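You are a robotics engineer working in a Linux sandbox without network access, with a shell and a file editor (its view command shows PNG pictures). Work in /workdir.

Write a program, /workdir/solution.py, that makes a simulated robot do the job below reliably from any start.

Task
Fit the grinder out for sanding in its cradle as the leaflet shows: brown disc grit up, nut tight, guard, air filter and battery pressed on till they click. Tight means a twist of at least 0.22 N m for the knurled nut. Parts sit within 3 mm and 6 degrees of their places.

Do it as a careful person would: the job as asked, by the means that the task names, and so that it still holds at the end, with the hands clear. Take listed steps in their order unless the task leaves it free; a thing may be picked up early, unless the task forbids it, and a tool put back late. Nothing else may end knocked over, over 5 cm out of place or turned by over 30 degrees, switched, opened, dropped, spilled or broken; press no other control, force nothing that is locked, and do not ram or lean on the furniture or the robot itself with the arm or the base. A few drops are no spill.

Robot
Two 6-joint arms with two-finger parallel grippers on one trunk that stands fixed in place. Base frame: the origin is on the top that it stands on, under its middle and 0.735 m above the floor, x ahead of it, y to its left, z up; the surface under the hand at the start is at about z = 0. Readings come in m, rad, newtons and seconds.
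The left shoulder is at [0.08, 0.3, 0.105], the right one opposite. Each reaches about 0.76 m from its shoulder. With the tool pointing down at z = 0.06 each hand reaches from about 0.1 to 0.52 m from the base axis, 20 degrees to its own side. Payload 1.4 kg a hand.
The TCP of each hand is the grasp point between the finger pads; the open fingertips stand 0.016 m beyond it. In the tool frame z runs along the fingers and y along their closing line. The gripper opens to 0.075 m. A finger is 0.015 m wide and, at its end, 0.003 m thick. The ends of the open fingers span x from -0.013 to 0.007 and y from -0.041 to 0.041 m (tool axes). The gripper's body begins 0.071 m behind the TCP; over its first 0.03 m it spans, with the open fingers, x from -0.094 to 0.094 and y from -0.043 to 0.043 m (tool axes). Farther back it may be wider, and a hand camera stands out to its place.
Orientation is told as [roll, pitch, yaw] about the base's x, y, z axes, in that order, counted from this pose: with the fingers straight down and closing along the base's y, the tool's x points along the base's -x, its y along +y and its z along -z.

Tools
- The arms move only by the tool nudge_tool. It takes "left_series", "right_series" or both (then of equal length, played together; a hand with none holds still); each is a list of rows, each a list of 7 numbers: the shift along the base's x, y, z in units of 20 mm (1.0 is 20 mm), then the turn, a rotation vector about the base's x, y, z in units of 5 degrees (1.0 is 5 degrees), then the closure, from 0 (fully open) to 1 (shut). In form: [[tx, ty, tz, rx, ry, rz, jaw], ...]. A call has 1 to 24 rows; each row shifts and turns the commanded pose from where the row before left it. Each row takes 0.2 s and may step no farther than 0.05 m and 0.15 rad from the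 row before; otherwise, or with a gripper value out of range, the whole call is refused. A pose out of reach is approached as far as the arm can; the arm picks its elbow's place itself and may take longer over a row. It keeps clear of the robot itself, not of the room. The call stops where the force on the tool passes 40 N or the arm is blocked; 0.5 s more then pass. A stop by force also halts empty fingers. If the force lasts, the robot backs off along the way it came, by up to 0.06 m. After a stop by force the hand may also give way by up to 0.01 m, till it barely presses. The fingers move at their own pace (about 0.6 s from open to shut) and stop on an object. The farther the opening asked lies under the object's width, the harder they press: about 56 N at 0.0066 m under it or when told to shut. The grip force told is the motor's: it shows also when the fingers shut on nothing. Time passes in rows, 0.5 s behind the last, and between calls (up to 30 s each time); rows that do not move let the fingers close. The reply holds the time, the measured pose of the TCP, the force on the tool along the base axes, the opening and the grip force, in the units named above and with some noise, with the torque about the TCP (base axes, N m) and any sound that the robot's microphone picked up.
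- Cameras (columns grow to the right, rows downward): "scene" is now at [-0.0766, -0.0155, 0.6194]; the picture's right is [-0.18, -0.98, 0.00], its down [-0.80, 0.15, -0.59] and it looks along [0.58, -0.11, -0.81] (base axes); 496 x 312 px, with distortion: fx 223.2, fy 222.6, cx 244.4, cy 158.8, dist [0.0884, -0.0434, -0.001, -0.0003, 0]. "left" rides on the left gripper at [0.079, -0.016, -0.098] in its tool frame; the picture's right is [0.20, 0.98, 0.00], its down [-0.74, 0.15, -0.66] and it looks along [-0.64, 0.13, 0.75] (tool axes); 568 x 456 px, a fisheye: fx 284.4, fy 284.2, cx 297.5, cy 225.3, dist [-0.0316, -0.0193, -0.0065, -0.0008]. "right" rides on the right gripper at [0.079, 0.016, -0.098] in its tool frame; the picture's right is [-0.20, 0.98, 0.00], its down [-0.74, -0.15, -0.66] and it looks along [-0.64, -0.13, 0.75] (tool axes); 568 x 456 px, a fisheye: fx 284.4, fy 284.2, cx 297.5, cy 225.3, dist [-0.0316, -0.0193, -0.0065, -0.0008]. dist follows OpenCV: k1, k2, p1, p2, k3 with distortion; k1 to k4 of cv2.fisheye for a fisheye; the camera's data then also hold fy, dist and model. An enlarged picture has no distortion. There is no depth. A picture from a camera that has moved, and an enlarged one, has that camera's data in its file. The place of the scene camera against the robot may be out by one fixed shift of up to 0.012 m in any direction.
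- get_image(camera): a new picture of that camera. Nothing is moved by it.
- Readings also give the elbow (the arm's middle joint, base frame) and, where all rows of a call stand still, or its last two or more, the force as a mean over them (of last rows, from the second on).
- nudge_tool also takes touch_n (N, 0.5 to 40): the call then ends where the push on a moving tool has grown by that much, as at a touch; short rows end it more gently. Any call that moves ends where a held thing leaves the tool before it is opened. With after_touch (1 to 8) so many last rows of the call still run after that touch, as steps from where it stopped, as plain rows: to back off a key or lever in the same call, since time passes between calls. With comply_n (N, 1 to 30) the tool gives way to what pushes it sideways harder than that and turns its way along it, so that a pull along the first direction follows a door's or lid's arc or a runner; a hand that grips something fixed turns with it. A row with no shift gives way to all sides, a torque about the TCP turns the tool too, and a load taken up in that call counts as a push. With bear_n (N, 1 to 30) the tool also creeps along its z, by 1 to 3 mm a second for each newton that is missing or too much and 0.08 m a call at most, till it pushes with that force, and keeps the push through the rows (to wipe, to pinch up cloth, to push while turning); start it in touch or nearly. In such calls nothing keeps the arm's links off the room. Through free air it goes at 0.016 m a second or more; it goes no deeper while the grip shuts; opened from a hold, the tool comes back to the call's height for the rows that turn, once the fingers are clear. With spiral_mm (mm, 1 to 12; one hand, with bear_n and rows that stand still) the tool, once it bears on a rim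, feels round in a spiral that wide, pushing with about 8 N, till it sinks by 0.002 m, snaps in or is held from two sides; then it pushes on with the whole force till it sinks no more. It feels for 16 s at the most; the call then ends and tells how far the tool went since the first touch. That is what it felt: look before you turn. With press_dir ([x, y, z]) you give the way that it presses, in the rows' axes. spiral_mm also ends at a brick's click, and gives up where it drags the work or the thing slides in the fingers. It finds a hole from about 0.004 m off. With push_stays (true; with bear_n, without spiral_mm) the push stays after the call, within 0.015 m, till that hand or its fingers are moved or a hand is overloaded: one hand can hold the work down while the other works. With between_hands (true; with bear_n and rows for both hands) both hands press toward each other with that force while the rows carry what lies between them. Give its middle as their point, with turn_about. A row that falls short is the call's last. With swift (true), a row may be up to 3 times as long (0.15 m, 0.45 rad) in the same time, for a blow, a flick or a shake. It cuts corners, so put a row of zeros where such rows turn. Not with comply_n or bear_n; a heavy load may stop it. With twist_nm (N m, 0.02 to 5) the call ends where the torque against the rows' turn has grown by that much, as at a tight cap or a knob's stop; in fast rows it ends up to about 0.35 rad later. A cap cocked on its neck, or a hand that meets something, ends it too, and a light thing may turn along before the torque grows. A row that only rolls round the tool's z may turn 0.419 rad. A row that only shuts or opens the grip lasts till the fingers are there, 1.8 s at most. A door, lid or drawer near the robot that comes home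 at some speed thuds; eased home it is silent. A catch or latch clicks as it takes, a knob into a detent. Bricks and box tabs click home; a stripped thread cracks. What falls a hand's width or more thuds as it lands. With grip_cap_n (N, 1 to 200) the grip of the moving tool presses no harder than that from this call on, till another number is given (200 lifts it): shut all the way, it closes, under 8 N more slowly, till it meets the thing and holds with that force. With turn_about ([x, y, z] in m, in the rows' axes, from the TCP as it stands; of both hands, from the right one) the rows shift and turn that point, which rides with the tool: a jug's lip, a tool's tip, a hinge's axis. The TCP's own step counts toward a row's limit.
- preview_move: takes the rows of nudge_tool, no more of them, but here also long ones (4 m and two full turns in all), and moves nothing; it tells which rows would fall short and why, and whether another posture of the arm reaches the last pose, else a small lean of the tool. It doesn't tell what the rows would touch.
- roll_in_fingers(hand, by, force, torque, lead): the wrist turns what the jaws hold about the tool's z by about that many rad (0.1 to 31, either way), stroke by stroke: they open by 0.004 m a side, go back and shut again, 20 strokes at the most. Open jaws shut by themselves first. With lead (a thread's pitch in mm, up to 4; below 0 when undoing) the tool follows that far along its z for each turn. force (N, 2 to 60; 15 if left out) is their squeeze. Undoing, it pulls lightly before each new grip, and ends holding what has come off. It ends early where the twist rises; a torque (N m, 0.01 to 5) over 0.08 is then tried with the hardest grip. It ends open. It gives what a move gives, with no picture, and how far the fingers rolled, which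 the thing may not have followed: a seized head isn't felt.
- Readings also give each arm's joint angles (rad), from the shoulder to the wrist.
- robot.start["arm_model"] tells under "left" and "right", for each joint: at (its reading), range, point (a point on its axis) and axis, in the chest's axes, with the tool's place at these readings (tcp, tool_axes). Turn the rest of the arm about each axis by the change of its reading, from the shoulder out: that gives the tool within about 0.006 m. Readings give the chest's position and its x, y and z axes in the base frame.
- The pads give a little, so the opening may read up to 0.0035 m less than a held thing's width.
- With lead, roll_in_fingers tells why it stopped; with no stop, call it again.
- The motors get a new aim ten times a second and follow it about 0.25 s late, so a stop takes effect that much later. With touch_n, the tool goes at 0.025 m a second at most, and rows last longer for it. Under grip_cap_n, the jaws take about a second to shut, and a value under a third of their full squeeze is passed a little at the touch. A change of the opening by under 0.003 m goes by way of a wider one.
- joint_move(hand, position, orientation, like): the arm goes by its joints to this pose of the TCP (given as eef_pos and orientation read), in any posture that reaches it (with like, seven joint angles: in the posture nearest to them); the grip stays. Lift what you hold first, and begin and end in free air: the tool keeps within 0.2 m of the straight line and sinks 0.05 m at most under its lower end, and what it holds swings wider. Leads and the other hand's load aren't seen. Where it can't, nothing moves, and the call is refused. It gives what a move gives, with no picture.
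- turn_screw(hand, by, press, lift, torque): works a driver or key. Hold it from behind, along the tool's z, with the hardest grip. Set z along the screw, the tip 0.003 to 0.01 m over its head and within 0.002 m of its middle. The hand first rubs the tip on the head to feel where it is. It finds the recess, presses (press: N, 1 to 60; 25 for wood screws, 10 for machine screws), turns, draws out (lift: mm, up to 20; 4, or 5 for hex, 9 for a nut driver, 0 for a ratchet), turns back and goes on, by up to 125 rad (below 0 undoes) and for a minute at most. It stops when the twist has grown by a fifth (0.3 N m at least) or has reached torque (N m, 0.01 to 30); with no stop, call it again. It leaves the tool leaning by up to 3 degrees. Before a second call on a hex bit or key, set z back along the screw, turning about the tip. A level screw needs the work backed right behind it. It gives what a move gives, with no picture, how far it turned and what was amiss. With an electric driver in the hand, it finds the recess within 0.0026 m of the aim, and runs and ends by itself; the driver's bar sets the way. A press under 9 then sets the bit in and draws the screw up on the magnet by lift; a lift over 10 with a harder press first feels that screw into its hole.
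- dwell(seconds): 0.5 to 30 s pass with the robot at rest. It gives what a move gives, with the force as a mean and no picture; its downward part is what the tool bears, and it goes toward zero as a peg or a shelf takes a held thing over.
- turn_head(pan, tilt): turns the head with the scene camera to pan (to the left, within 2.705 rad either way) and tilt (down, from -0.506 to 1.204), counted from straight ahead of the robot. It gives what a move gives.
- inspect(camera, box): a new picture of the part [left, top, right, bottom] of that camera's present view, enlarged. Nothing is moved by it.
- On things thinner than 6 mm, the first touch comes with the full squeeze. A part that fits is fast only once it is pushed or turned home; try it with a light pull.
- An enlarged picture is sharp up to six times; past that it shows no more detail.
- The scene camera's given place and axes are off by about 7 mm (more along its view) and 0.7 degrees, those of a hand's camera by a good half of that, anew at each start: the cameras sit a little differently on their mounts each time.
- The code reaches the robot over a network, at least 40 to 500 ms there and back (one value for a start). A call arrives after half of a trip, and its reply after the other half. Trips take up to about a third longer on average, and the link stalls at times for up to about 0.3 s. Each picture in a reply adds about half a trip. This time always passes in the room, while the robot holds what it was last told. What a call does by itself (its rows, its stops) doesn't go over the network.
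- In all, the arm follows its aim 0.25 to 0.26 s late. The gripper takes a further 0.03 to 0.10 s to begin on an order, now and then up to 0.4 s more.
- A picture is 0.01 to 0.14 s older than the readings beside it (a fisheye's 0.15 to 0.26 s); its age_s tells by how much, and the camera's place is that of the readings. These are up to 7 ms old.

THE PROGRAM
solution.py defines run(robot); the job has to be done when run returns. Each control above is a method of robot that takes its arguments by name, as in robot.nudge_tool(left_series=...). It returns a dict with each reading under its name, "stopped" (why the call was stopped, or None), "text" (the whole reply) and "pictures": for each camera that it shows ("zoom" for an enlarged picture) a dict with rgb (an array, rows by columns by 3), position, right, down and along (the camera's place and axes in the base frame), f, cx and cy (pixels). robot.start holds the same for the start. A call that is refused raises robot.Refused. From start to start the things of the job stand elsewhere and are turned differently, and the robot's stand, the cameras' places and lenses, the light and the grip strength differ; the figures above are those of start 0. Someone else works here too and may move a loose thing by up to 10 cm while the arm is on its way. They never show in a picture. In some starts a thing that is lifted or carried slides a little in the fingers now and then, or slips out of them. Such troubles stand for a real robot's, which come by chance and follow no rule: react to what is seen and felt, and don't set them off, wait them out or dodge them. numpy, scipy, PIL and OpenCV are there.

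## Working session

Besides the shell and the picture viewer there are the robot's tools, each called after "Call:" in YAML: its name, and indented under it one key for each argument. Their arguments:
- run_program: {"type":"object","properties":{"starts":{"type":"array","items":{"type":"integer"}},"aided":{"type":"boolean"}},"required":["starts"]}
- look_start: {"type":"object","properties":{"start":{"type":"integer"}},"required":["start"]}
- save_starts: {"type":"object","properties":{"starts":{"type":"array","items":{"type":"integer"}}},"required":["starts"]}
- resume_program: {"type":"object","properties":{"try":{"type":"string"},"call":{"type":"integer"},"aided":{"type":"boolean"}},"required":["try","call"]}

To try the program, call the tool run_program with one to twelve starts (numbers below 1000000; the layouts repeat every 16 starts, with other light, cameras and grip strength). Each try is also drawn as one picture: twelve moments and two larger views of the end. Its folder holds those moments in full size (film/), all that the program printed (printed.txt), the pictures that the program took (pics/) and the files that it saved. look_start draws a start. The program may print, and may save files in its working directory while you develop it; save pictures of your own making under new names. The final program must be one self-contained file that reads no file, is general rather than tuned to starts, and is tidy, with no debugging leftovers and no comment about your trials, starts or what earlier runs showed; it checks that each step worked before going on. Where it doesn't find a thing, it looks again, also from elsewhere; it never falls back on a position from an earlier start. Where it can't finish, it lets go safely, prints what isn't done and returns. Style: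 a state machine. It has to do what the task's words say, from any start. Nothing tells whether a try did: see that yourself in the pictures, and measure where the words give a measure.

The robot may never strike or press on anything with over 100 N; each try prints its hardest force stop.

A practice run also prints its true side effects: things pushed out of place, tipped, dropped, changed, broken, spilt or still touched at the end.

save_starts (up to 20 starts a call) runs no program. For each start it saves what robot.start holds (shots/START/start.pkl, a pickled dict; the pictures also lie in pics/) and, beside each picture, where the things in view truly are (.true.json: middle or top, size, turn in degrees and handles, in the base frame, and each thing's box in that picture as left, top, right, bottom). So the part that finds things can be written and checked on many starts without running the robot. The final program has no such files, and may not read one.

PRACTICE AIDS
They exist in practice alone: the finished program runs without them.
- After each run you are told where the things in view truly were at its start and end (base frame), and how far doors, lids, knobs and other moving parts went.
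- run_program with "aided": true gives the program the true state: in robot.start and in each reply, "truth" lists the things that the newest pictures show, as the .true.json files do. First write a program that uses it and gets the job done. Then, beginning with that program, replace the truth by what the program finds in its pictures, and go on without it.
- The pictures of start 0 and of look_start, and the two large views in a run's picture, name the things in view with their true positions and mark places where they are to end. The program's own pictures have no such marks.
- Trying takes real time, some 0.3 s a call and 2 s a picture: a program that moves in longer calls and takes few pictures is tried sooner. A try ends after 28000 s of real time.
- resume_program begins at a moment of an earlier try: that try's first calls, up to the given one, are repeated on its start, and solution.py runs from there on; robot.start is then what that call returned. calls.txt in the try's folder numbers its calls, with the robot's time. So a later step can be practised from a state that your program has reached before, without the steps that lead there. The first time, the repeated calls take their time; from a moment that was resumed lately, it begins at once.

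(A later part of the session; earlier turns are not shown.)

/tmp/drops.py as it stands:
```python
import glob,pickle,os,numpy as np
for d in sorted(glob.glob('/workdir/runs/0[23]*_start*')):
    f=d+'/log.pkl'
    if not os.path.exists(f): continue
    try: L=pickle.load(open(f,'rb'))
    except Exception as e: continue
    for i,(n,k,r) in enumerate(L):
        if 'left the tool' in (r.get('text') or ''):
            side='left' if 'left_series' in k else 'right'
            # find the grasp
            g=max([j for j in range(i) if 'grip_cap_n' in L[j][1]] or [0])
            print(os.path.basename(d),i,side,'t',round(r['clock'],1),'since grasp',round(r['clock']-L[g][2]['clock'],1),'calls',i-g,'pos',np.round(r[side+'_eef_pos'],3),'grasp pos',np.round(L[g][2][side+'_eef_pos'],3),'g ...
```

Call:
run_program:
  starts: [132,133,134,135,136,137,138,139,140,141,142,144]
  aided: true

```text
start 132: the program ran to its end; ended at 1726 s after 680 calls; force stops 0; side effects: ag nut was dropped, not set down; ag pad was dropped, not set down; picture: runs/042_start132/film.png
truly, at the start (base frame, m): steel flange middle [0.266, 0.071, 0.004], turned -172.0 degrees; red backing pad middle [0.28, 0.24, 0.069], turned -90.0 degrees; brown sanding disc middle [0.42, 0.24, 0.061], turned -90.0 degrees; black guard middle [0.118, -0.108, 0.027], turned 0.0 degrees; knurled nut middle [0.312, -0.285, 0.007], turned 119.0 degrees; orange air filter middle [0.536, -0.317, 0.022], turned -178.0 degrees; battery pack middle [0.418, -0.188, 0.05], turned -3.0 degrees; blue sanding disc middle [0.36, 0.37, 0.061], turned -90.0 degrees; cordless grinder middle [0.411, -0.006, 0.096], turned -90.0 degrees; torch middle [0.67, 0.44, 0.022], turned -102.0 degrees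; lid middle [0.67, -0.47, 0.153], turned -80.0 degrees; penetrating oil can middle [0.67, -0.47, 0.081], turned -80.0 degrees; leaflet middle [0.625, 0.035, 0.133], turned -95.0 degrees
truly, at the end (base frame, m): red backing pad middle [0.36, 0.091, 0.143], turned -45.0 degrees; brown sanding disc middle [0.189, -0.078, 0.001], turned 40.0 degrees; black guard middle [0.36, 0.079, 0.132], turned -90.0 degrees; knurled nut middle [0.501, -0.031, 0.007], turned -29.0 degrees; orange air filter middle [0.36, -0.062, 0.08], turned -90.0 degrees; battery pack middle [0.36, -0.151, 0.078], turned -90.0 degrees; blue sanding disc middle [0.359, 0.371, 0.061], turned -91.0 degrees; lid middle [0.67, -0.47, 0.153], turned -80.0 degrees; penetrating oil can middle [0.67, -0.47, 0.081], turned -80.0 degrees
Setback: the arm was stopped on its way.
Setback: the backing pad has less room than it seemed.
Setback: the backing pad is not in the hand.
Setback: the brown disc is no longer where it was.
Setback: the arm was stopped on its way.
Setback: the brown disc has less room than it seemed.
Setback: the fingers missed the brown disc.
Setback: the brown disc has less room than it seemed.
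Setback: the fingers missed the brown disc.
Setback: the fingers missed the brown disc.
Setback: the brown disc cannot be gripped where it lies.
Setback: the arm was stopped on its way.
Setback: the knurled nut has less room than it seemed.
Setback: the nut lies the other way up.
Setback: the knurled nut has less room than it seemed.
Setback: the knurled nut has less room than it seemed.
Setback: the knurled nut has less room than it seemed.
Setback: the knurled nut has less room than it seemed.
Setback: the knurled nut has less room than it seemed.
Setback: the arm was stopped on its way.
The grinder is fitted out for sanding.

start 133: the program ran to its end; ended at 1547 s after 608 calls; force stops 0; side effects: ag disc coarse was pushed out of place; ag nut was dropped, not set down; ag pad was dropped, not set down; picture: runs/042_start133/film.png
truly, at the start (base frame, m): steel flange middle [0.274, 0.01, 0.004], turned -48.0 degrees; red backing pad middle [0.28, 0.24, 0.069], turned -90.0 degrees; brown sanding disc middle [0.42, 0.24, 0.061], turned -90.0 degrees; black guard middle [0.418, -0.328, 0.027], turned 77.0 degrees; knurled nut middle [0.196, -0.077, 0.007], turned 147.0 degrees; orange air filter middle [0.22, 0.15, 0.022], turned 92.0 degrees; battery pack middle [0.409, -0.198, 0.05], turned 64.0 degrees; blue sanding disc middle [0.36, 0.37, 0.061], turned -90.0 degrees; cordless grinder middle [0.411, -0.006, 0.096], turned -90.0 degrees; torch middle [0.67, 0.44, 0.022], turned -102.0 degrees; lid middle [0.67, -0.47, 0.153], turned -80.0 degrees; penetrating oil can middle [0.67, -0.47, 0.081], turned -80.0 degrees; leaflet middle [0.631, -0.026, 0.133], turned -91.0 degrees
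truly, at the end (base frame, m): steel flange middle [0.36, 0.09, 0.13], turned -8.0 degrees; red backing pad middle [0.417, 0.164, 0.045], turned -31.0 degrees; brown sanding disc middle [0.484, -0.088, 0.001], turned -177.0 degrees; black guard middle [0.359, 0.079, 0.132], turned -90.0 degrees; knurled nut middle [0.359, 0.09, 0.168], turned -27.0 degrees; orange air filter middle [0.359, -0.062, 0.08], turned 90.0 degrees; battery pack middle [0.36, -0.152, 0.078], turned -90.0 degrees; blue sanding disc middle [0.318, 0.318, 0.005], turned 107.0 degrees; lid middle [0.67, -0.47, 0.153], turned -80.0 degrees
Setback: the guard is no longer where it was.
Setback: the arm was stopped on its way.
Setback: the backing pad has less room than it seemed.
Setback: the arm was stopped on its way.
Setback: the pad was not found.
Setback: the backing pad is no longer where it was.
Setback: the pad was not found.
Setback: the pad was not found.
Setback: the backing pad is no longer where it was.
Setback: the brown disc is no longer where it was.
Setback: the fingers missed the brown disc.
Setback: the fingers missed the brown disc.
Setback: the fingers missed the brown disc.
Setback: the arm was stopped on its way.
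Setback: the fingers missed the brown disc.
Setback: the fingers missed the brown disc.
Setback: the brown disc has less room than it seemed.
Setback: the arm was stopped on its way.
Setback: the arm was stopped on its way.
The grinder is fitted out for sanding.

start 134: the program ran to its end; ended at 854 s after 333 calls; force stops 0; side effects: none; picture: runs/042_start134/film.png
truly, at the start (base frame, m): steel flange middle [0.082, 0.124, 0.004], turned -48.0 degrees; red backing pad middle [0.28, 0.24, 0.069], turned -90.0 degrees; brown sanding disc middle [0.42, 0.24, 0.061], turned -90.0 degrees; black guard middle [0.346, -0.379, 0.027], turned -16.0 degrees; knurled nut middle [0.271, -0.128, 0.007], turned -115.0 degrees; orange air filter middle [0.212, 0.032, 0.022], turned -35.0 degrees; battery pack middle [0.472, -0.26, 0.05], turned -13.0 degrees; blue sanding disc middle [0.36, 0.37, 0.061], turned -90.0 degrees; cordless grinder middle [0.411, -0.006, 0.096], turned -90.0 degrees; torch middle [0.67, 0.44, 0.022], turned -102.0 degrees; lid middle [0.67, -0.47, 0.153], turned -80.0 degrees; penetrating oil can middle [0.67, -0.47, 0.081], turned -80.0 degrees; leaflet middle [0.639, 0.017, 0.133], turned -83.0 degrees
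truly, at the end (base frame, m): red backing pad middle [0.36, 0.091, 0.143], turned 100.0 degrees; brown sanding disc middle [0.423, 0.241, 0.066], turned -87.0 degrees; black guard middle [0.36, 0.079, 0.132], turned -90.0 degrees; knurled nut middle [0.271, -0.128, 0.007], turned -115.0 degrees; orange air filter middle [0.212, 0.032, 0.022], turned -35.0 degrees; battery pack middle [0.472, -0.26, 0.05], turned -13.0 degrees; blue sanding disc middle [0.36, 0.37, 0.061], turned -90.0 degrees; torch middle [0.67, 0.44, 0.022], turned -102.0 degrees; lid middle [0.67, -0.47, 0.153], turned -80.0 degrees; cordless grinder middle [0.411, -0.006, 0.096], turned -90.0 degrees; penetrating oil can middle [0.67, -0.47, 0.081], turned -80.0 degrees
Setback: the arm was stopped on its way.
Setback: the arm was stopped on its way.
Setback: the backing pad has less room than it seemed.
Setback: the brown disc is no longer where it was.
Setback: the disc was not found.
Setback: the disc was not found.
Setback: the disc was not found.

start 135: the program ran to its end; ended at 1095 s after 361 calls; force stops 0; side effects: none; picture: runs/042_start135/film.png
truly, at the start (base frame, m): steel flange middle [0.346, 0.186, 0.004], turned -5.0 degrees; red backing pad middle [0.28, 0.24, 0.069], turned -90.0 degrees; brown sanding disc middle [0.42, 0.24, 0.061], turned -90.0 degrees; black guard middle [0.256, -0.306, 0.027], turned 89.0 degrees; knurled nut middle [0.492, -0.063, 0.007], turned 174.0 degrees; orange air filter middle [0.261, -0.116, 0.022], turned -46.0 degrees; battery pack middle [0.393, -0.411, 0.05], turned 170.0 degrees; blue sanding disc middle [0.36, 0.37, 0.061], turned -90.0 degrees; cordless grinder middle [0.411, -0.006, 0.096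], turned -90.0 degrees; torch middle [0.67, 0.44, 0.022], turned -102.0 degrees; lid middle [0.67, -0.47, 0.153], turned -80.0 degrees; penetrating oil can middle [0.67, -0.47, 0.081], turned -80.0 degrees; leaflet middle [0.647, -0.002, 0.133], turned -90.0 degrees
truly, at the end (base frame, m): steel flange middle [0.36, 0.09, 0.13], turned 50.0 degrees; red backing pad middle [0.36, 0.09, 0.143], turned 163.0 degrees; brown sanding disc middle [0.424, 0.242, 0.066], turned -84.0 degrees; black guard middle [0.36, 0.079, 0.132], turned -90.0 degrees; knurled nut middle [0.492, -0.063, 0.007], turned 174.0 degrees; orange air filter middle [0.261, -0.116, 0.022], turned -46.0 degrees; battery pack middle [0.393, -0.411, 0.05], turned 170.0 degrees; blue sanding disc middle [0.36, 0.37, 0.061], turned -90.0 degrees; lid middle [0.67, -0.47, 0.153], turned -80.0 degrees; penetrating oil can middle [0.67, -0.47, 0.081], turned -80.0 degrees
Setback: the steel flange has less room than it seemed.
Setback: the steel flange has less room than it seemed.
Setback: the guard is no longer where it was.
Setback: the arm was stopped on its way.
Setback: the fingers missed the backing pad.
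Setback: the backing pad is not in the hand.
Setback: the backing pad is not in the hand.
Setback: the brown disc is no longer where it was.
Setback: the disc was not found.
Setback: the disc was not found.
Setback: the disc was not found.

start 136: the program ran to its end; ended at 1198 s after 490 calls; force stops 0; side effects: none; picture: runs/042_start136/film.png
truly, at the start (base frame, m): steel flange middle [0.245, 0.145, 0.004], turned -68.0 degrees; red backing pad middle [0.28, 0.24, 0.069], turned -90.0 degrees; brown sanding disc middle [0.42, 0.24, 0.061], turned -90.0 degrees; black guard middle [0.256, -0.237, 0.027], turned -147.0 degrees; knurled nut middle [0.486, 0.088, 0.007], turned 169.0 degrees; orange air filter middle [0.385, -0.252, 0.022], turned 146.0 degrees; battery pack middle [0.515, -0.236, 0.05], turned 176.0 degrees; blue sanding disc middle [0.36, 0.37, 0.061], turned -90.0 degrees; cordless grinder middle [0.411, -0.006, 0.096], turned -90.0 degrees; torch middle [0.67, 0.44, 0.022], turned -102.0 degrees; lid middle [0.67, -0.47, 0.153], turned -80.0 degrees; penetrating oil can middle [0.67, -0.47, 0.081], turned -80.0 degrees; leaflet middle [0.661, -0.019, 0.133], turned -89.0 degrees
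truly, at the end (base frame, m): steel flange middle [0.359, 0.09, 0.13], turned -91.0 degrees; red backing pad middle [0.359, 0.09, 0.143], turned 71.0 degrees; brown sanding disc middle [0.359, 0.09, 0.153], turned -165.0 degrees; black guard middle [0.359, 0.078, 0.132], turned -90.0 degrees; knurled nut middle [0.359, 0.09, 0.168], turned 21.0 degrees; orange air filter middle [0.359, -0.062, 0.08], turned -90.0 degrees; battery pack middle [0.359, -0.152, 0.078], turned -90.0 degrees; blue sanding disc middle [0.36, 0.37, 0.061], turned -90.0 degrees; lid middle [0.67, -0.47, 0.153], turned -80.0 degrees; penetrating oil can middle [0.67, -0.47, 0.081], turned -80.0 degrees
Setback: the arm was stopped on its way.
Setback: the brown disc is no longer where it was.
Setback: the arm was stopped on its way.
Setback: the fingers missed the brown disc.
Setback: the fingers missed the brown disc.
Setback: the arm was stopped on its way.
Setback: the battery is not in the hand.
The grinder is fitted out for sanding.

start 137: the program ran to its end; ended at 686 s after 233 calls; force stops 0; side effects: none; picture: runs/042_start137/film.png
truly, at the start (base frame, m): steel flange middle [0.44, 0.08, 0.004], turned 91.0 degrees; red backing pad middle [0.28, 0.24, 0.069], turned -90.0 degrees; brown sanding disc middle [0.42, 0.24, 0.061], turned -90.0 degrees; black guard middle [0.198, -0.321, 0.027], turned -17.0 degrees; knurled nut middle [0.433, -0.199, 0.007], turned -1.0 degrees; orange air filter middle [0.325, -0.329, 0.022], turned 101.0 degrees; battery pack middle [0.259, -0.05, 0.05], turned 61.0 degrees; blue sanding disc middle [0.36, 0.37, 0.061], turned -90.0 degrees; cordless grinder middle [0.411, -0.006, 0.096], turned -90.0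 degrees; torch middle [0.67, 0.44, 0.022], turned -102.0 degrees; lid middle [0.67, -0.47, 0.153], turned -80.0 degrees; penetrating oil can middle [0.67, -0.47, 0.081], turned -80.0 degrees; leaflet middle [0.646, -0.03, 0.133], turned -93.0 degrees
truly, at the end (base frame, m): steel flange middle [0.36, 0.09, 0.13], turned 37.0 degrees; red backing pad middle [0.318, 0.155, 0.05], turned -177.0 degrees; brown sanding disc middle [0.42, 0.24, 0.061], turned -90.0 degrees; black guard middle [0.36, 0.079, 0.132], turned -90.0 degrees; knurled nut middle [0.433, -0.199, 0.007], turned -1.0 degrees; orange air filter middle [0.325, -0.329, 0.022], turned 101.0 degrees; battery pack middle [0.259, -0.05, 0.05], turned 61.0 degrees; blue sanding disc middle [0.36, 0.37, 0.061], turned -90.0 degrees; lid middle [0.67, -0.47, 0.153], turned -80.0 degrees; penetrating oil can middle [0.67, -0.47, 0.081], turned -80.0 degrees
Setback: the backing pad is not in the hand.
Setback: the backing pad is no longer where it was.
Setback: the pad was not found.
Setback: the pad was not found.
Setback: the pad was not found.

start 138: the program ran to its end; ended at 1296 s after 548 calls; force stops 0; side effects: none; picture: runs/042_start138/film.png
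truly, at the start (base frame, m): steel flange middle [0.16, 0.165, 0.004], turned -163.0 degrees; red backing pad middle [0.28, 0.34, 0.069], turned -90.0 degrees; brown sanding disc middle [0.42, 0.34, 0.061], turned -90.0 degrees; black guard middle [0.084, -0.142, 0.027], turned -138.0 degrees; knurled nut middle [0.453, 0.198, 0.007], turned 120.0 degrees; orange air filter middle [0.262, -0.087, 0.022], turned -127.0 degrees; battery pack middle [0.43, -0.123, 0.05], turned 140.0 degrees; blue sanding disc middle [0.36, 0.47, 0.061], turned -90.0 degrees; cordless grinder middle [0.411, 0.094, 0.096], turned -90.0 degrees; lid middle [0.67, -0.37, 0.153], turned -80.0 degrees; penetrating oil can middle [0.67, -0.37, 0.081], turned -80.0 degrees; torch middle [0.67, 0.54, 0.022], turned -102.0 degrees; leaflet middle [0.643, 0.0, 0.133], turned -89.0 degrees
truly, at the end (base frame, m): steel flange middle [0.36, 0.191, 0.13], turned 47.0 degrees; red backing pad middle [0.6, 0.593, 0.009], turned -168.0 degrees; brown sanding disc middle [0.498, 0.332, 0.001], turned -19.0 degrees; black guard middle [0.36, 0.18, 0.132], turned -90.0 degrees; knurled nut middle [0.36, 0.191, 0.168], turned 27.0 degrees; orange air filter middle [0.36, 0.039, 0.08], turned -90.0 degrees; battery pack middle [0.359, -0.051, 0.078], turned -90.0 degrees; blue sanding disc middle [0.36, 0.47, 0.061], turned -90.0 degrees; lid middle [0.67, -0.37, 0.153], turned -80.0 degrees; penetrating oil can middle [0.67, -0.37, 0.081], turned -80.0 degrees
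Setback: the arm was stopped on its way.
Setback: the backing pad cannot be gripped where it lies.
Setback: the backing pad cannot be gripped where it lies.
Setback: the backing pad cannot be gripped where it lies.
Setback: the backing pad cannot be gripped where it lies.
Setback: the backing pad cannot be gripped where it lies.
Setback: the backing pad cannot be gripped where it lies.
Setback: the backing pad cannot be gripped where it lies.
Setback: the brown disc is no longer where it was.
Setback: the fingers missed the brown disc.
Setback: the fingers missed the brown disc.
Setback: the fingers missed the brown disc.
Setback: the fingers missed the brown disc.
Setback: the arm was stopped on its way.
Setback: the arm was stopped on its way.
Setback: the fingers missed the brown disc.
Setback: the knurled nut has less room than it seemed.
Setback: the arm was stopped on its way.
Setback: the arm was stopped on its way.
The grinder is fitted out for sanding.

start 139: the program ran to its end; ended at 1758 s after 672 calls; force stops 1, the hardest at 40 N; side effects: none; picture: runs/042_start139/film.png
truly, at the start (base frame, m): steel flange middle [0.296, -0.198, 0.004], turned 159.0 degrees; red backing pad middle [0.28, 0.29, 0.069], turned -90.0 degrees; brown sanding disc middle [0.42, 0.29, 0.061], turned -90.0 degrees; black guard middle [0.213, -0.313, 0.027], turned 72.0 degrees; knurled nut middle [0.21, 0.049, 0.007], turned -42.0 degrees; orange air filter middle [0.217, -0.164, 0.022], turned -76.0 degrees; battery pack middle [0.476, -0.143, 0.05], turned -49.0 degrees; blue sanding disc middle [0.36, 0.42, 0.061], turned -90.0 degrees; cordless grinder middle [0.411, 0.044, 0.096], turned -90.0 degrees; lid middle [0.67, -0.42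, 0.153], turned -80.0 degrees; penetrating oil can middle [0.67, -0.42, 0.081], turned -80.0 degrees; torch middle [0.67, 0.49, 0.022], turned -102.0 degrees; leaflet middle [0.635, 0.014, 0.133], turned -92.0 degrees
truly, at the end (base frame, m): red backing pad middle [0.358, 0.141, 0.143], turned 69.0 degrees; brown sanding disc middle [0.17, -0.067, 0.001], turned 54.0 degrees; black guard middle [0.359, 0.129, 0.132], turned -90.0 degrees; knurled nut middle [0.359, 0.14, 0.169], turned 170.0 degrees; orange air filter middle [0.359, -0.012, 0.08], turned -90.0 degrees; battery pack middle [0.359, -0.101, 0.078], turned -90.0 degrees; blue sanding disc middle [0.36, 0.42, 0.061], turned -90.0 degrees; lid middle [0.67, -0.42, 0.153], turned -80.0 degrees; penetrating oil can middle [0.67, -0.42, 0.081], turned -80.0 degrees
Setback: the arm was stopped on its way.
Setback: the brown disc is no longer where it was.
Setback: the arm was stopped on its way.
Setback: the brown disc is not in the hand.
Setback: the fingers missed the brown disc.
Setback: the fingers missed the brown disc.
Setback: the brown disc has less room than it seemed.
Setback: the fingers missed the brown disc.
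Setback: the fingers missed the brown disc.
Setback: the arm was stopped on its way.
Setback: the hand does not get to its place.
Setback: the hand does not get to its place.
Setback: the hand does not get to its place.
Setback: the hand does not get to its place.
Setback: the hand does not get to its place.
Setback: the arm was stopped on its way.
The grinder is fitted out for sanding.

start 140: the program ran to its end; ended at 1681 s after 688 calls; force stops 0; side effects: ag pad was dropped, not set down; ag nut was dropped, not set down; picture: runs/042_start140/film.png
truly, at the start (base frame, m): steel flange middle [0.097, 0.07, 0.004], turned -26.0 degrees; red backing pad middle [0.28, 0.24, 0.069], turned -90.0 degrees; brown sanding disc middle [0.42, 0.24, 0.061], turned -90.0 degrees; black guard middle [0.28, -0.272, 0.027], turned 137.0 degrees; knurled nut middle [0.272, -0.019, 0.007], turned 124.0 degrees; orange air filter middle [0.417, -0.274, 0.022], turned -17.0 degrees; battery pack middle [0.503, -0.194, 0.05], turned -141.0 degrees; blue sanding disc middle [0.36, 0.37, 0.061], turned -90.0 degrees; cordless grinder middle [0.411, -0.006, 0.096], turned -90.0 degrees; torch middle [0.67, 0.44, 0.022], turned -102.0 degrees; lid middle [0.67, -0.47, 0.153], turned -80.0 degrees; penetrating oil can middle [0.67, -0.47, 0.081], turned -80.0 degrees; leaflet middle [0.658, -0.048, 0.133], turned -89.0 degrees
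truly, at the end (base frame, m): red backing pad middle [0.359, 0.089, 0.143], turned 73.0 degrees; brown sanding disc middle [0.359, 0.088, 0.153], turned 146.0 degrees; black guard middle [0.36, 0.077, 0.132], turned -89.0 degrees; knurled nut middle [0.36, 0.089, 0.168], turned 122.0 degrees; orange air filter middle [0.36, -0.063, 0.08], turned 91.0 degrees; battery pack middle [0.36, -0.153, 0.078], turned -89.0 degrees; blue sanding disc middle [0.36, 0.37, 0.061], turned -90.0 degrees; lid middle [0.67, -0.47, 0.153], turned -80.0 degrees; penetrating oil can middle [0.67, -0.47, 0.081], turned -80.0 degrees
Setback: the arm was stopped on its way.
Setback: the pad was not found.
Setback: the pad was not found.
Setback: the pad was not found.
Setback: there is no room to put the backing pad down.
Setback: the brown disc is no longer where it was.
Setback: the arm was stopped on its way.
Setback: the fingers missed the brown disc.
Setback: the fingers missed the brown disc.
Setback: the fingers missed the brown disc.
Setback: the brown disc is not in the hand.
Setback: the arm was stopped on its way.
Setback: the arm was stopped on its way.
Setback: the nut lies the other way up.
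Setback: the battery is not in the hand.
The grinder is fitted out for sanding.

start 141: the program ran to its end; ended at 667 s after 228 calls; force stops 0; side effects: none; picture: runs/042_start141/film.png
truly, at the start (base frame, m): steel flange middle [0.173, 0.08, 0.004], turned -133.0 degrees; red backing pad middle [0.28, 0.24, 0.069], turned -90.0 degrees; brown sanding disc middle [0.42, 0.24, 0.061], turned -90.0 degrees; black guard middle [0.134, -0.172, 0.027], turned -97.0 degrees; knurled nut middle [0.356, -0.3, 0.007], turned 121.0 degrees; orange air filter middle [0.457, -0.182, 0.022], turned 104.0 degrees; battery pack middle [0.234, -0.042, 0.05], turned 46.0 degrees; blue sanding disc middle [0.36, 0.37, 0.061], turned -90.0 degrees; cordless grinder middle [0.411, -0.006, 0.096], turned -90.0 degrees; torch middle [0.67, 0.44, 0.022], turned -102.0 degrees; lid middle [0.67, -0.47, 0.153], turned -80.0 degrees; penetrating oil can middle [0.67, -0.47, 0.081], turned -80.0 degrees; leaflet middle [0.646, 0.069, 0.133], turned -85.0 degrees
truly, at the end (base frame, m): steel flange middle [0.359, 0.09, 0.13], turned -53.0 degrees; red backing pad middle [0.4, 0.15, 0.045], turned -94.0 degrees; brown sanding disc middle [0.402, 0.171, 0.043], turned 30.0 degrees; black guard middle [0.36, 0.079, 0.132], turned -90.0 degrees; knurled nut middle [0.356, -0.3, 0.007], turned 121.0 degrees; battery pack middle [0.234, -0.042, 0.05], turned 46.0 degrees; cordless grinder middle [0.411, -0.006, 0.096], turned -90.0 degrees; blue sanding disc middle [0.36, 0.37, 0.061], turned -90.0 degrees
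Setback: the arm was stopped on its way.
Setback: the pad was not found.
Setback: the pad was not found.
Setback: the pad was not found.
Setback: the pad was not found.

start 142: the program ran to its end; ended at 733 s after 244 calls; force stops 0; side effects: none; picture: runs/042_start142/film.png
truly, at the start (base frame, m): steel flange middle [0.327, 0.106, 0.004], turned 154.0 degrees; red backing pad middle [0.28, 0.04, 0.069], turned -90.0 degrees; brown sanding disc middle [0.42, 0.04, 0.061], turned -90.0 degrees; black guard middle [0.12, -0.499, 0.027], turned -108.0 degrees; knurled nut middle [0.308, -0.49, 0.007], turned -45.0 degrees; orange air filter middle [0.172, -0.166, 0.022], turned -70.0 degrees; battery pack middle [0.491, -0.495, 0.05], turned 96.0 degrees; blue sanding disc middle [0.36, 0.17, 0.061], turned -90.0 degrees; torch middle [0.67, 0.24, 0.022], turned -102.0 degrees
truly, at the end (base frame, m): steel flange middle [0.36, -0.116, 0.13], turned 139.0 degrees; red backing pad middle [0.373, -0.116, 0.163], turned -85.0 degrees; brown sanding disc middle [0.42, 0.04, 0.061], turned -90.0 degrees; black guard middle [0.36, -0.128, 0.132], turned -90.0 degrees; knurled nut middle [0.308, -0.49, 0.007], turned -45.0 degrees; orange air filter middle [0.172, -0.166, 0.022], turned -70.0 degrees; battery pack middle [0.491, -0.495, 0.05], turned 96.0 degrees; blue sanding disc middle [0.36, 0.17, 0.061], turned -90.0 degrees; cordless grinder middle [0.41, -0.213, 0.096], turned -90.0 degrees; torch middle [0.67, 0.24, 0.022], turned -102.0 degrees; leaflet middle [0.637, -0.216, 0.133], turned -93.0 degrees
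Setback: the steel flange has less room than it seemed.
Setback: the arm was stopped on its way.
Setback: the pad was not found.
Setback: the pad was not found.
Setback: the pad was not found.
Setback: the pad was not found.

start 144: the program ran to its end; ended at 655 s after 215 calls; force stops 0; side effects: none; picture: runs/042_start144/film.png
truly, at the start (base frame, m): steel flange middle [0.204, 0.011, 0.004], turned 80.0 degrees; red backing pad middle [0.28, 0.14, 0.069], turned -90.0 degrees; brown sanding disc middle [0.42, 0.14, 0.061], turned -90.0 degrees; black guard middle [0.282, -0.467, 0.027], turned 73.0 degrees; knurled nut middle [0.416, 0.071, 0.007], turned -121.0 degrees; orange air filter middle [0.123, -0.175, 0.022], turned 45.0 degrees; battery pack middle [0.272, -0.17, 0.05], turned -176.0 degrees; blue sanding disc middle [0.36, 0.27, 0.061], turned -90.0 degrees; cordless grinder middle [0.411, -0.106, 0.096], turned -90.0 degrees; torch middle [0.67, 0.34, 0.022], turned -102.0 degrees; leaflet middle [0.66, -0.058, 0.133], turned -89.0 degrees; lid middle [0.67, -0.57, 0.153], turned -80.0 degrees; penetrating oil can middle [0.67, -0.57, 0.081], turned -80.0 degrees
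truly, at the end (base frame, m): steel flange middle [0.359, -0.01, 0.13], turned 66.0 degrees; red backing pad middle [0.325, 0.159, 0.03], turned -82.0 degrees; brown sanding disc middle [0.358, 0.146, 0.033], turned -81.0 degrees; black guard middle [0.36, -0.021, 0.132], turned -90.0 degrees; knurled nut middle [0.416, 0.071, 0.007], turned -121.0 degrees; orange air filter middle [0.123, -0.175, 0.022], turned 45.0 degrees; battery pack middle [0.272, -0.17, 0.05], turned -176.0 degrees; blue sanding disc middle [0.36, 0.27, 0.061], turned -90.0 degrees; cordless grinder middle [0.411, -0.106, 0.096], turned -90.0 degrees; lid middle [0.67, -0.57, 0.153], turned -80.0 degrees; torch middle [0.67, 0.34, 0.022], turned -102.0 degrees
Setback: the arm was stopped on its way.
Setback: the pad was not found.
Setback: the pad was not found.
Setback: the pad was not found.
Setback: the pad was not found.
```

```bash
cd /workdir; python3 dev/drops.py 042 all | grep -v "guard   ok.*sb0\|flange  ok.*sb0\|filter  ok.*sb0"; grep -l Traceback runs/042*/dev.txt
```

```text
start132 4
   pad     ok    84-225 drop@98 (361 233 26) t33 sb3 SHPSHWSHW
   disc    FAIL  225-452 drop@250 (495 249 1) t0 sb8 SHPSHPSHPSHPSHP
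   nut     FAIL  452-554 drop@466 (501 -27 7) t180 sb8 DDDDD
   battery ok    586-680 drop@598 (417 -277 31) t90 sb1 SHWS
start133 5
   guard   ok    0-70 drop@None None sb1 S
   pad     FAIL  101-244 drop@116 (326 313 9) t0 sb8 SH
   disc    FAIL  244-396 drop@326 (479 -83 1) t180 sb8 SHP
   nut     ok    396-483 drop@412 (259 -12 20) t90 sb1 SHW
   battery ok    518-608 drop@530 (364 -208 31) t90 sb1 SSHWS
start134 6
   flange  ok    70-149 drop@None None sb1 S
   pad     ok    149-248 drop@164 (347 203 9) t180 sb2 SHWSHW
   disc    ?     248-333 drop@None None sb4 
start135 7
   guard   ok    0-107 drop@None None sb1 S
   flange  ok    15-138 drop@None None sb2 D
   pad     ok    138-283 drop@152 (336 205 9) t0 sb4 SHW
   disc    ?     283-361 drop@None None sb4 
start136 8
   pad     ok    94-176 drop@108 (515 233 9) t0 sb1 SHW
   disc    ok    176-335 drop@201 (336 201 5) t5 sb4 SHSHPSHW
   nut     ok    335-401 drop@350 (478 163 7) t0 sb1 
   battery ok    438-490 drop@448 (494 -245 50) t0 sb1 
start137 9
   pad     ?     130-233 drop@142 (318 155 50) t111 sb5 
start138 10
   pad     FAIL  111-189 drop@125 (600 593 9) t0 sb8 
   disc    FAIL  189-334 drop@293 (538 435 1) t180 sb8 SHSH
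   nut     ok    334-421 drop@368 (484 249 7) t0 sb2 D
   battery ok    459-548 drop@471 (368 -93 38) t80 sb1 SSHW
start139 11
   pad     ok    107-204 drop@122 (349 258 9) t180 sb1 SHWSHW
   disc    FAIL  204-370 drop@229 (402 331 34) t41 sb8 SHSHP
   nut     ok    370-502 drop@390 (215 44 7) t0 sb6 
   battery ok    543-672 drop@555 (377 -169 26) t90 sb1 SHPSHWSS
start140 12
   pad     ok    87-266 drop@101 (396 178 43) t133 sb5 SHPSHW
   disc    ok    266-495 drop@294 (440 160 11) t12 sb7 SHPSHPSHW
   nut     ok    495-596 drop@510 (220 -72 7) t180 sb2 SHW
   battery ok    633-688 drop@643 (501 -196 50) t0 sb1 
start141 13
   pad     ?     103-228 drop@117 (400 150 45) t67 sb5 
start142 14
   flange  ok    20-114 drop@None None sb1 D
   pad     ?     114-244 drop@129 (373 -116 163) t60 sb5 
start144 0
   pad     ?     83-215 drop@97 (325 159 30) t39 sb5 
```

```bash
cd /workdir; ls; wc -l src/*.py; cat build.sh; cat go.py; cat b.sh s.sh q.sh p.sh
```

```text
__pycache__
b.sh
build.sh
dev
ed.py
f.sh
go.py
mont.py
p.sh
pics
q.sh
runs
s.sh
shots
solution.py
src
start0
    99 src/00_geometry.py
    81 src/10_kinematics.py
   378 src/20_shapes.py
   190 src/30_vision.py
   221 src/40_world.py
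   189 src/50_planner.py
   168 src/60_arms.py
   381 src/70_eyes.py
   368 src/80_parts.py
   647 src/90_job.py
  2722 total
#!/bin/sh
# usage: build.sh [extra dev files appended]
cd /workdir; cat src/*.py "$@" > solution.py; python3 -m py_compile solution.py
#!/usr/bin/env python3
"""go.py [-r run call] [-c 'python code appended'] [-f file]: builds the development solution.py"""
import sys,glob,base64,subprocess
a=sys.argv[1:]; extra=''
while a:
    if a[0]=='-r':
        d=glob.glob(f'/workdir/runs/{a[1]}*')[0]; f=f'{d}/cp/{int(a[2]):03d}.gz'; extra+=f"\nDEV['resume']={base64.b64encode(open(f,'rb').read())!r}\n"; print(d); a=a[3:]
    elif a[0]=='-c': extra+='\n'+a[1]+'\n'; a=a[2:]
    elif a[0]=='-f': extra+='\n'+open(a[1]).read(); a=a[2:]
open('/tmp/extra.py','w').write(extra); subprocess.run('/workdir/build.sh dev/tail0.py dev/tail.py /tmp/extra.py',shell=True)
#!/bin/sh
# b.sh RUN: setbacks etc. of all starts of a batch
for d in $(ls -d /workdir/runs/$1_start* | sort -V); do n=$(basename $d); echo "--- $n: $(tail -1 $(/workdir/f.sh $n) | cut -c1-60)"; /workdir/s.sh $n 125 | grep -v "verified\|take_stock\| take \|fitted out"; done
#!/bin/sh
# s.sh RUN: only the notable events
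grep -h "SETBACK\|PLAY\|GIVE\|verified\|Traceback\|Error\|== drag\|== set_aside\|  take \|== take_stock\|Not done\|fitted out" $(/workdir/f.sh $1) | sed -e 's/  */ /g' -e 's/\[ /[/g' -e 's/ F \[.*//' -e 's/; the commanded.*//' -e 's/ sd \[[^]]*\]//' | grep -v "PLAY None ..heard: snap..$" | cut -c1-${2:-150}
#!/bin/sh
# q.sh RUN from to: compact
/workdir/p.sh $1 ${2:-0} ${3:-9999} 300 | grep -v "track\|observe\|^Setback" | sed -e 's/ F \[.*//' -e "s/\['\([a-z]*\)'\]/\1/" -e 's/np.float64(\(0\.[0-9]\{4\}\)[0-9]*)/\1/' | awk '/== (find|approach|close_in|grasp|lift|align|insert|press|release|verify|screw)/{print $1,$2,$4,$5,$6; next} {print}' | cut -c1-${4:-135}
#!/bin/sh
# p.sh RUN [from to]: short view of a run's prints
f=$(/workdir/f.sh $1)
sed -e 's/ sd \[[^]]*\]//' -e 's/  */ /g' -e 's/\[ /[/g' $f | awk -v a=${2:-0} -v b=${3:-99999} '{n=$1; gsub(/\[/,"",n); if (n+0>=a && n+0<=b || n+0==0) print}' | cut -c1-${4:-170}
```

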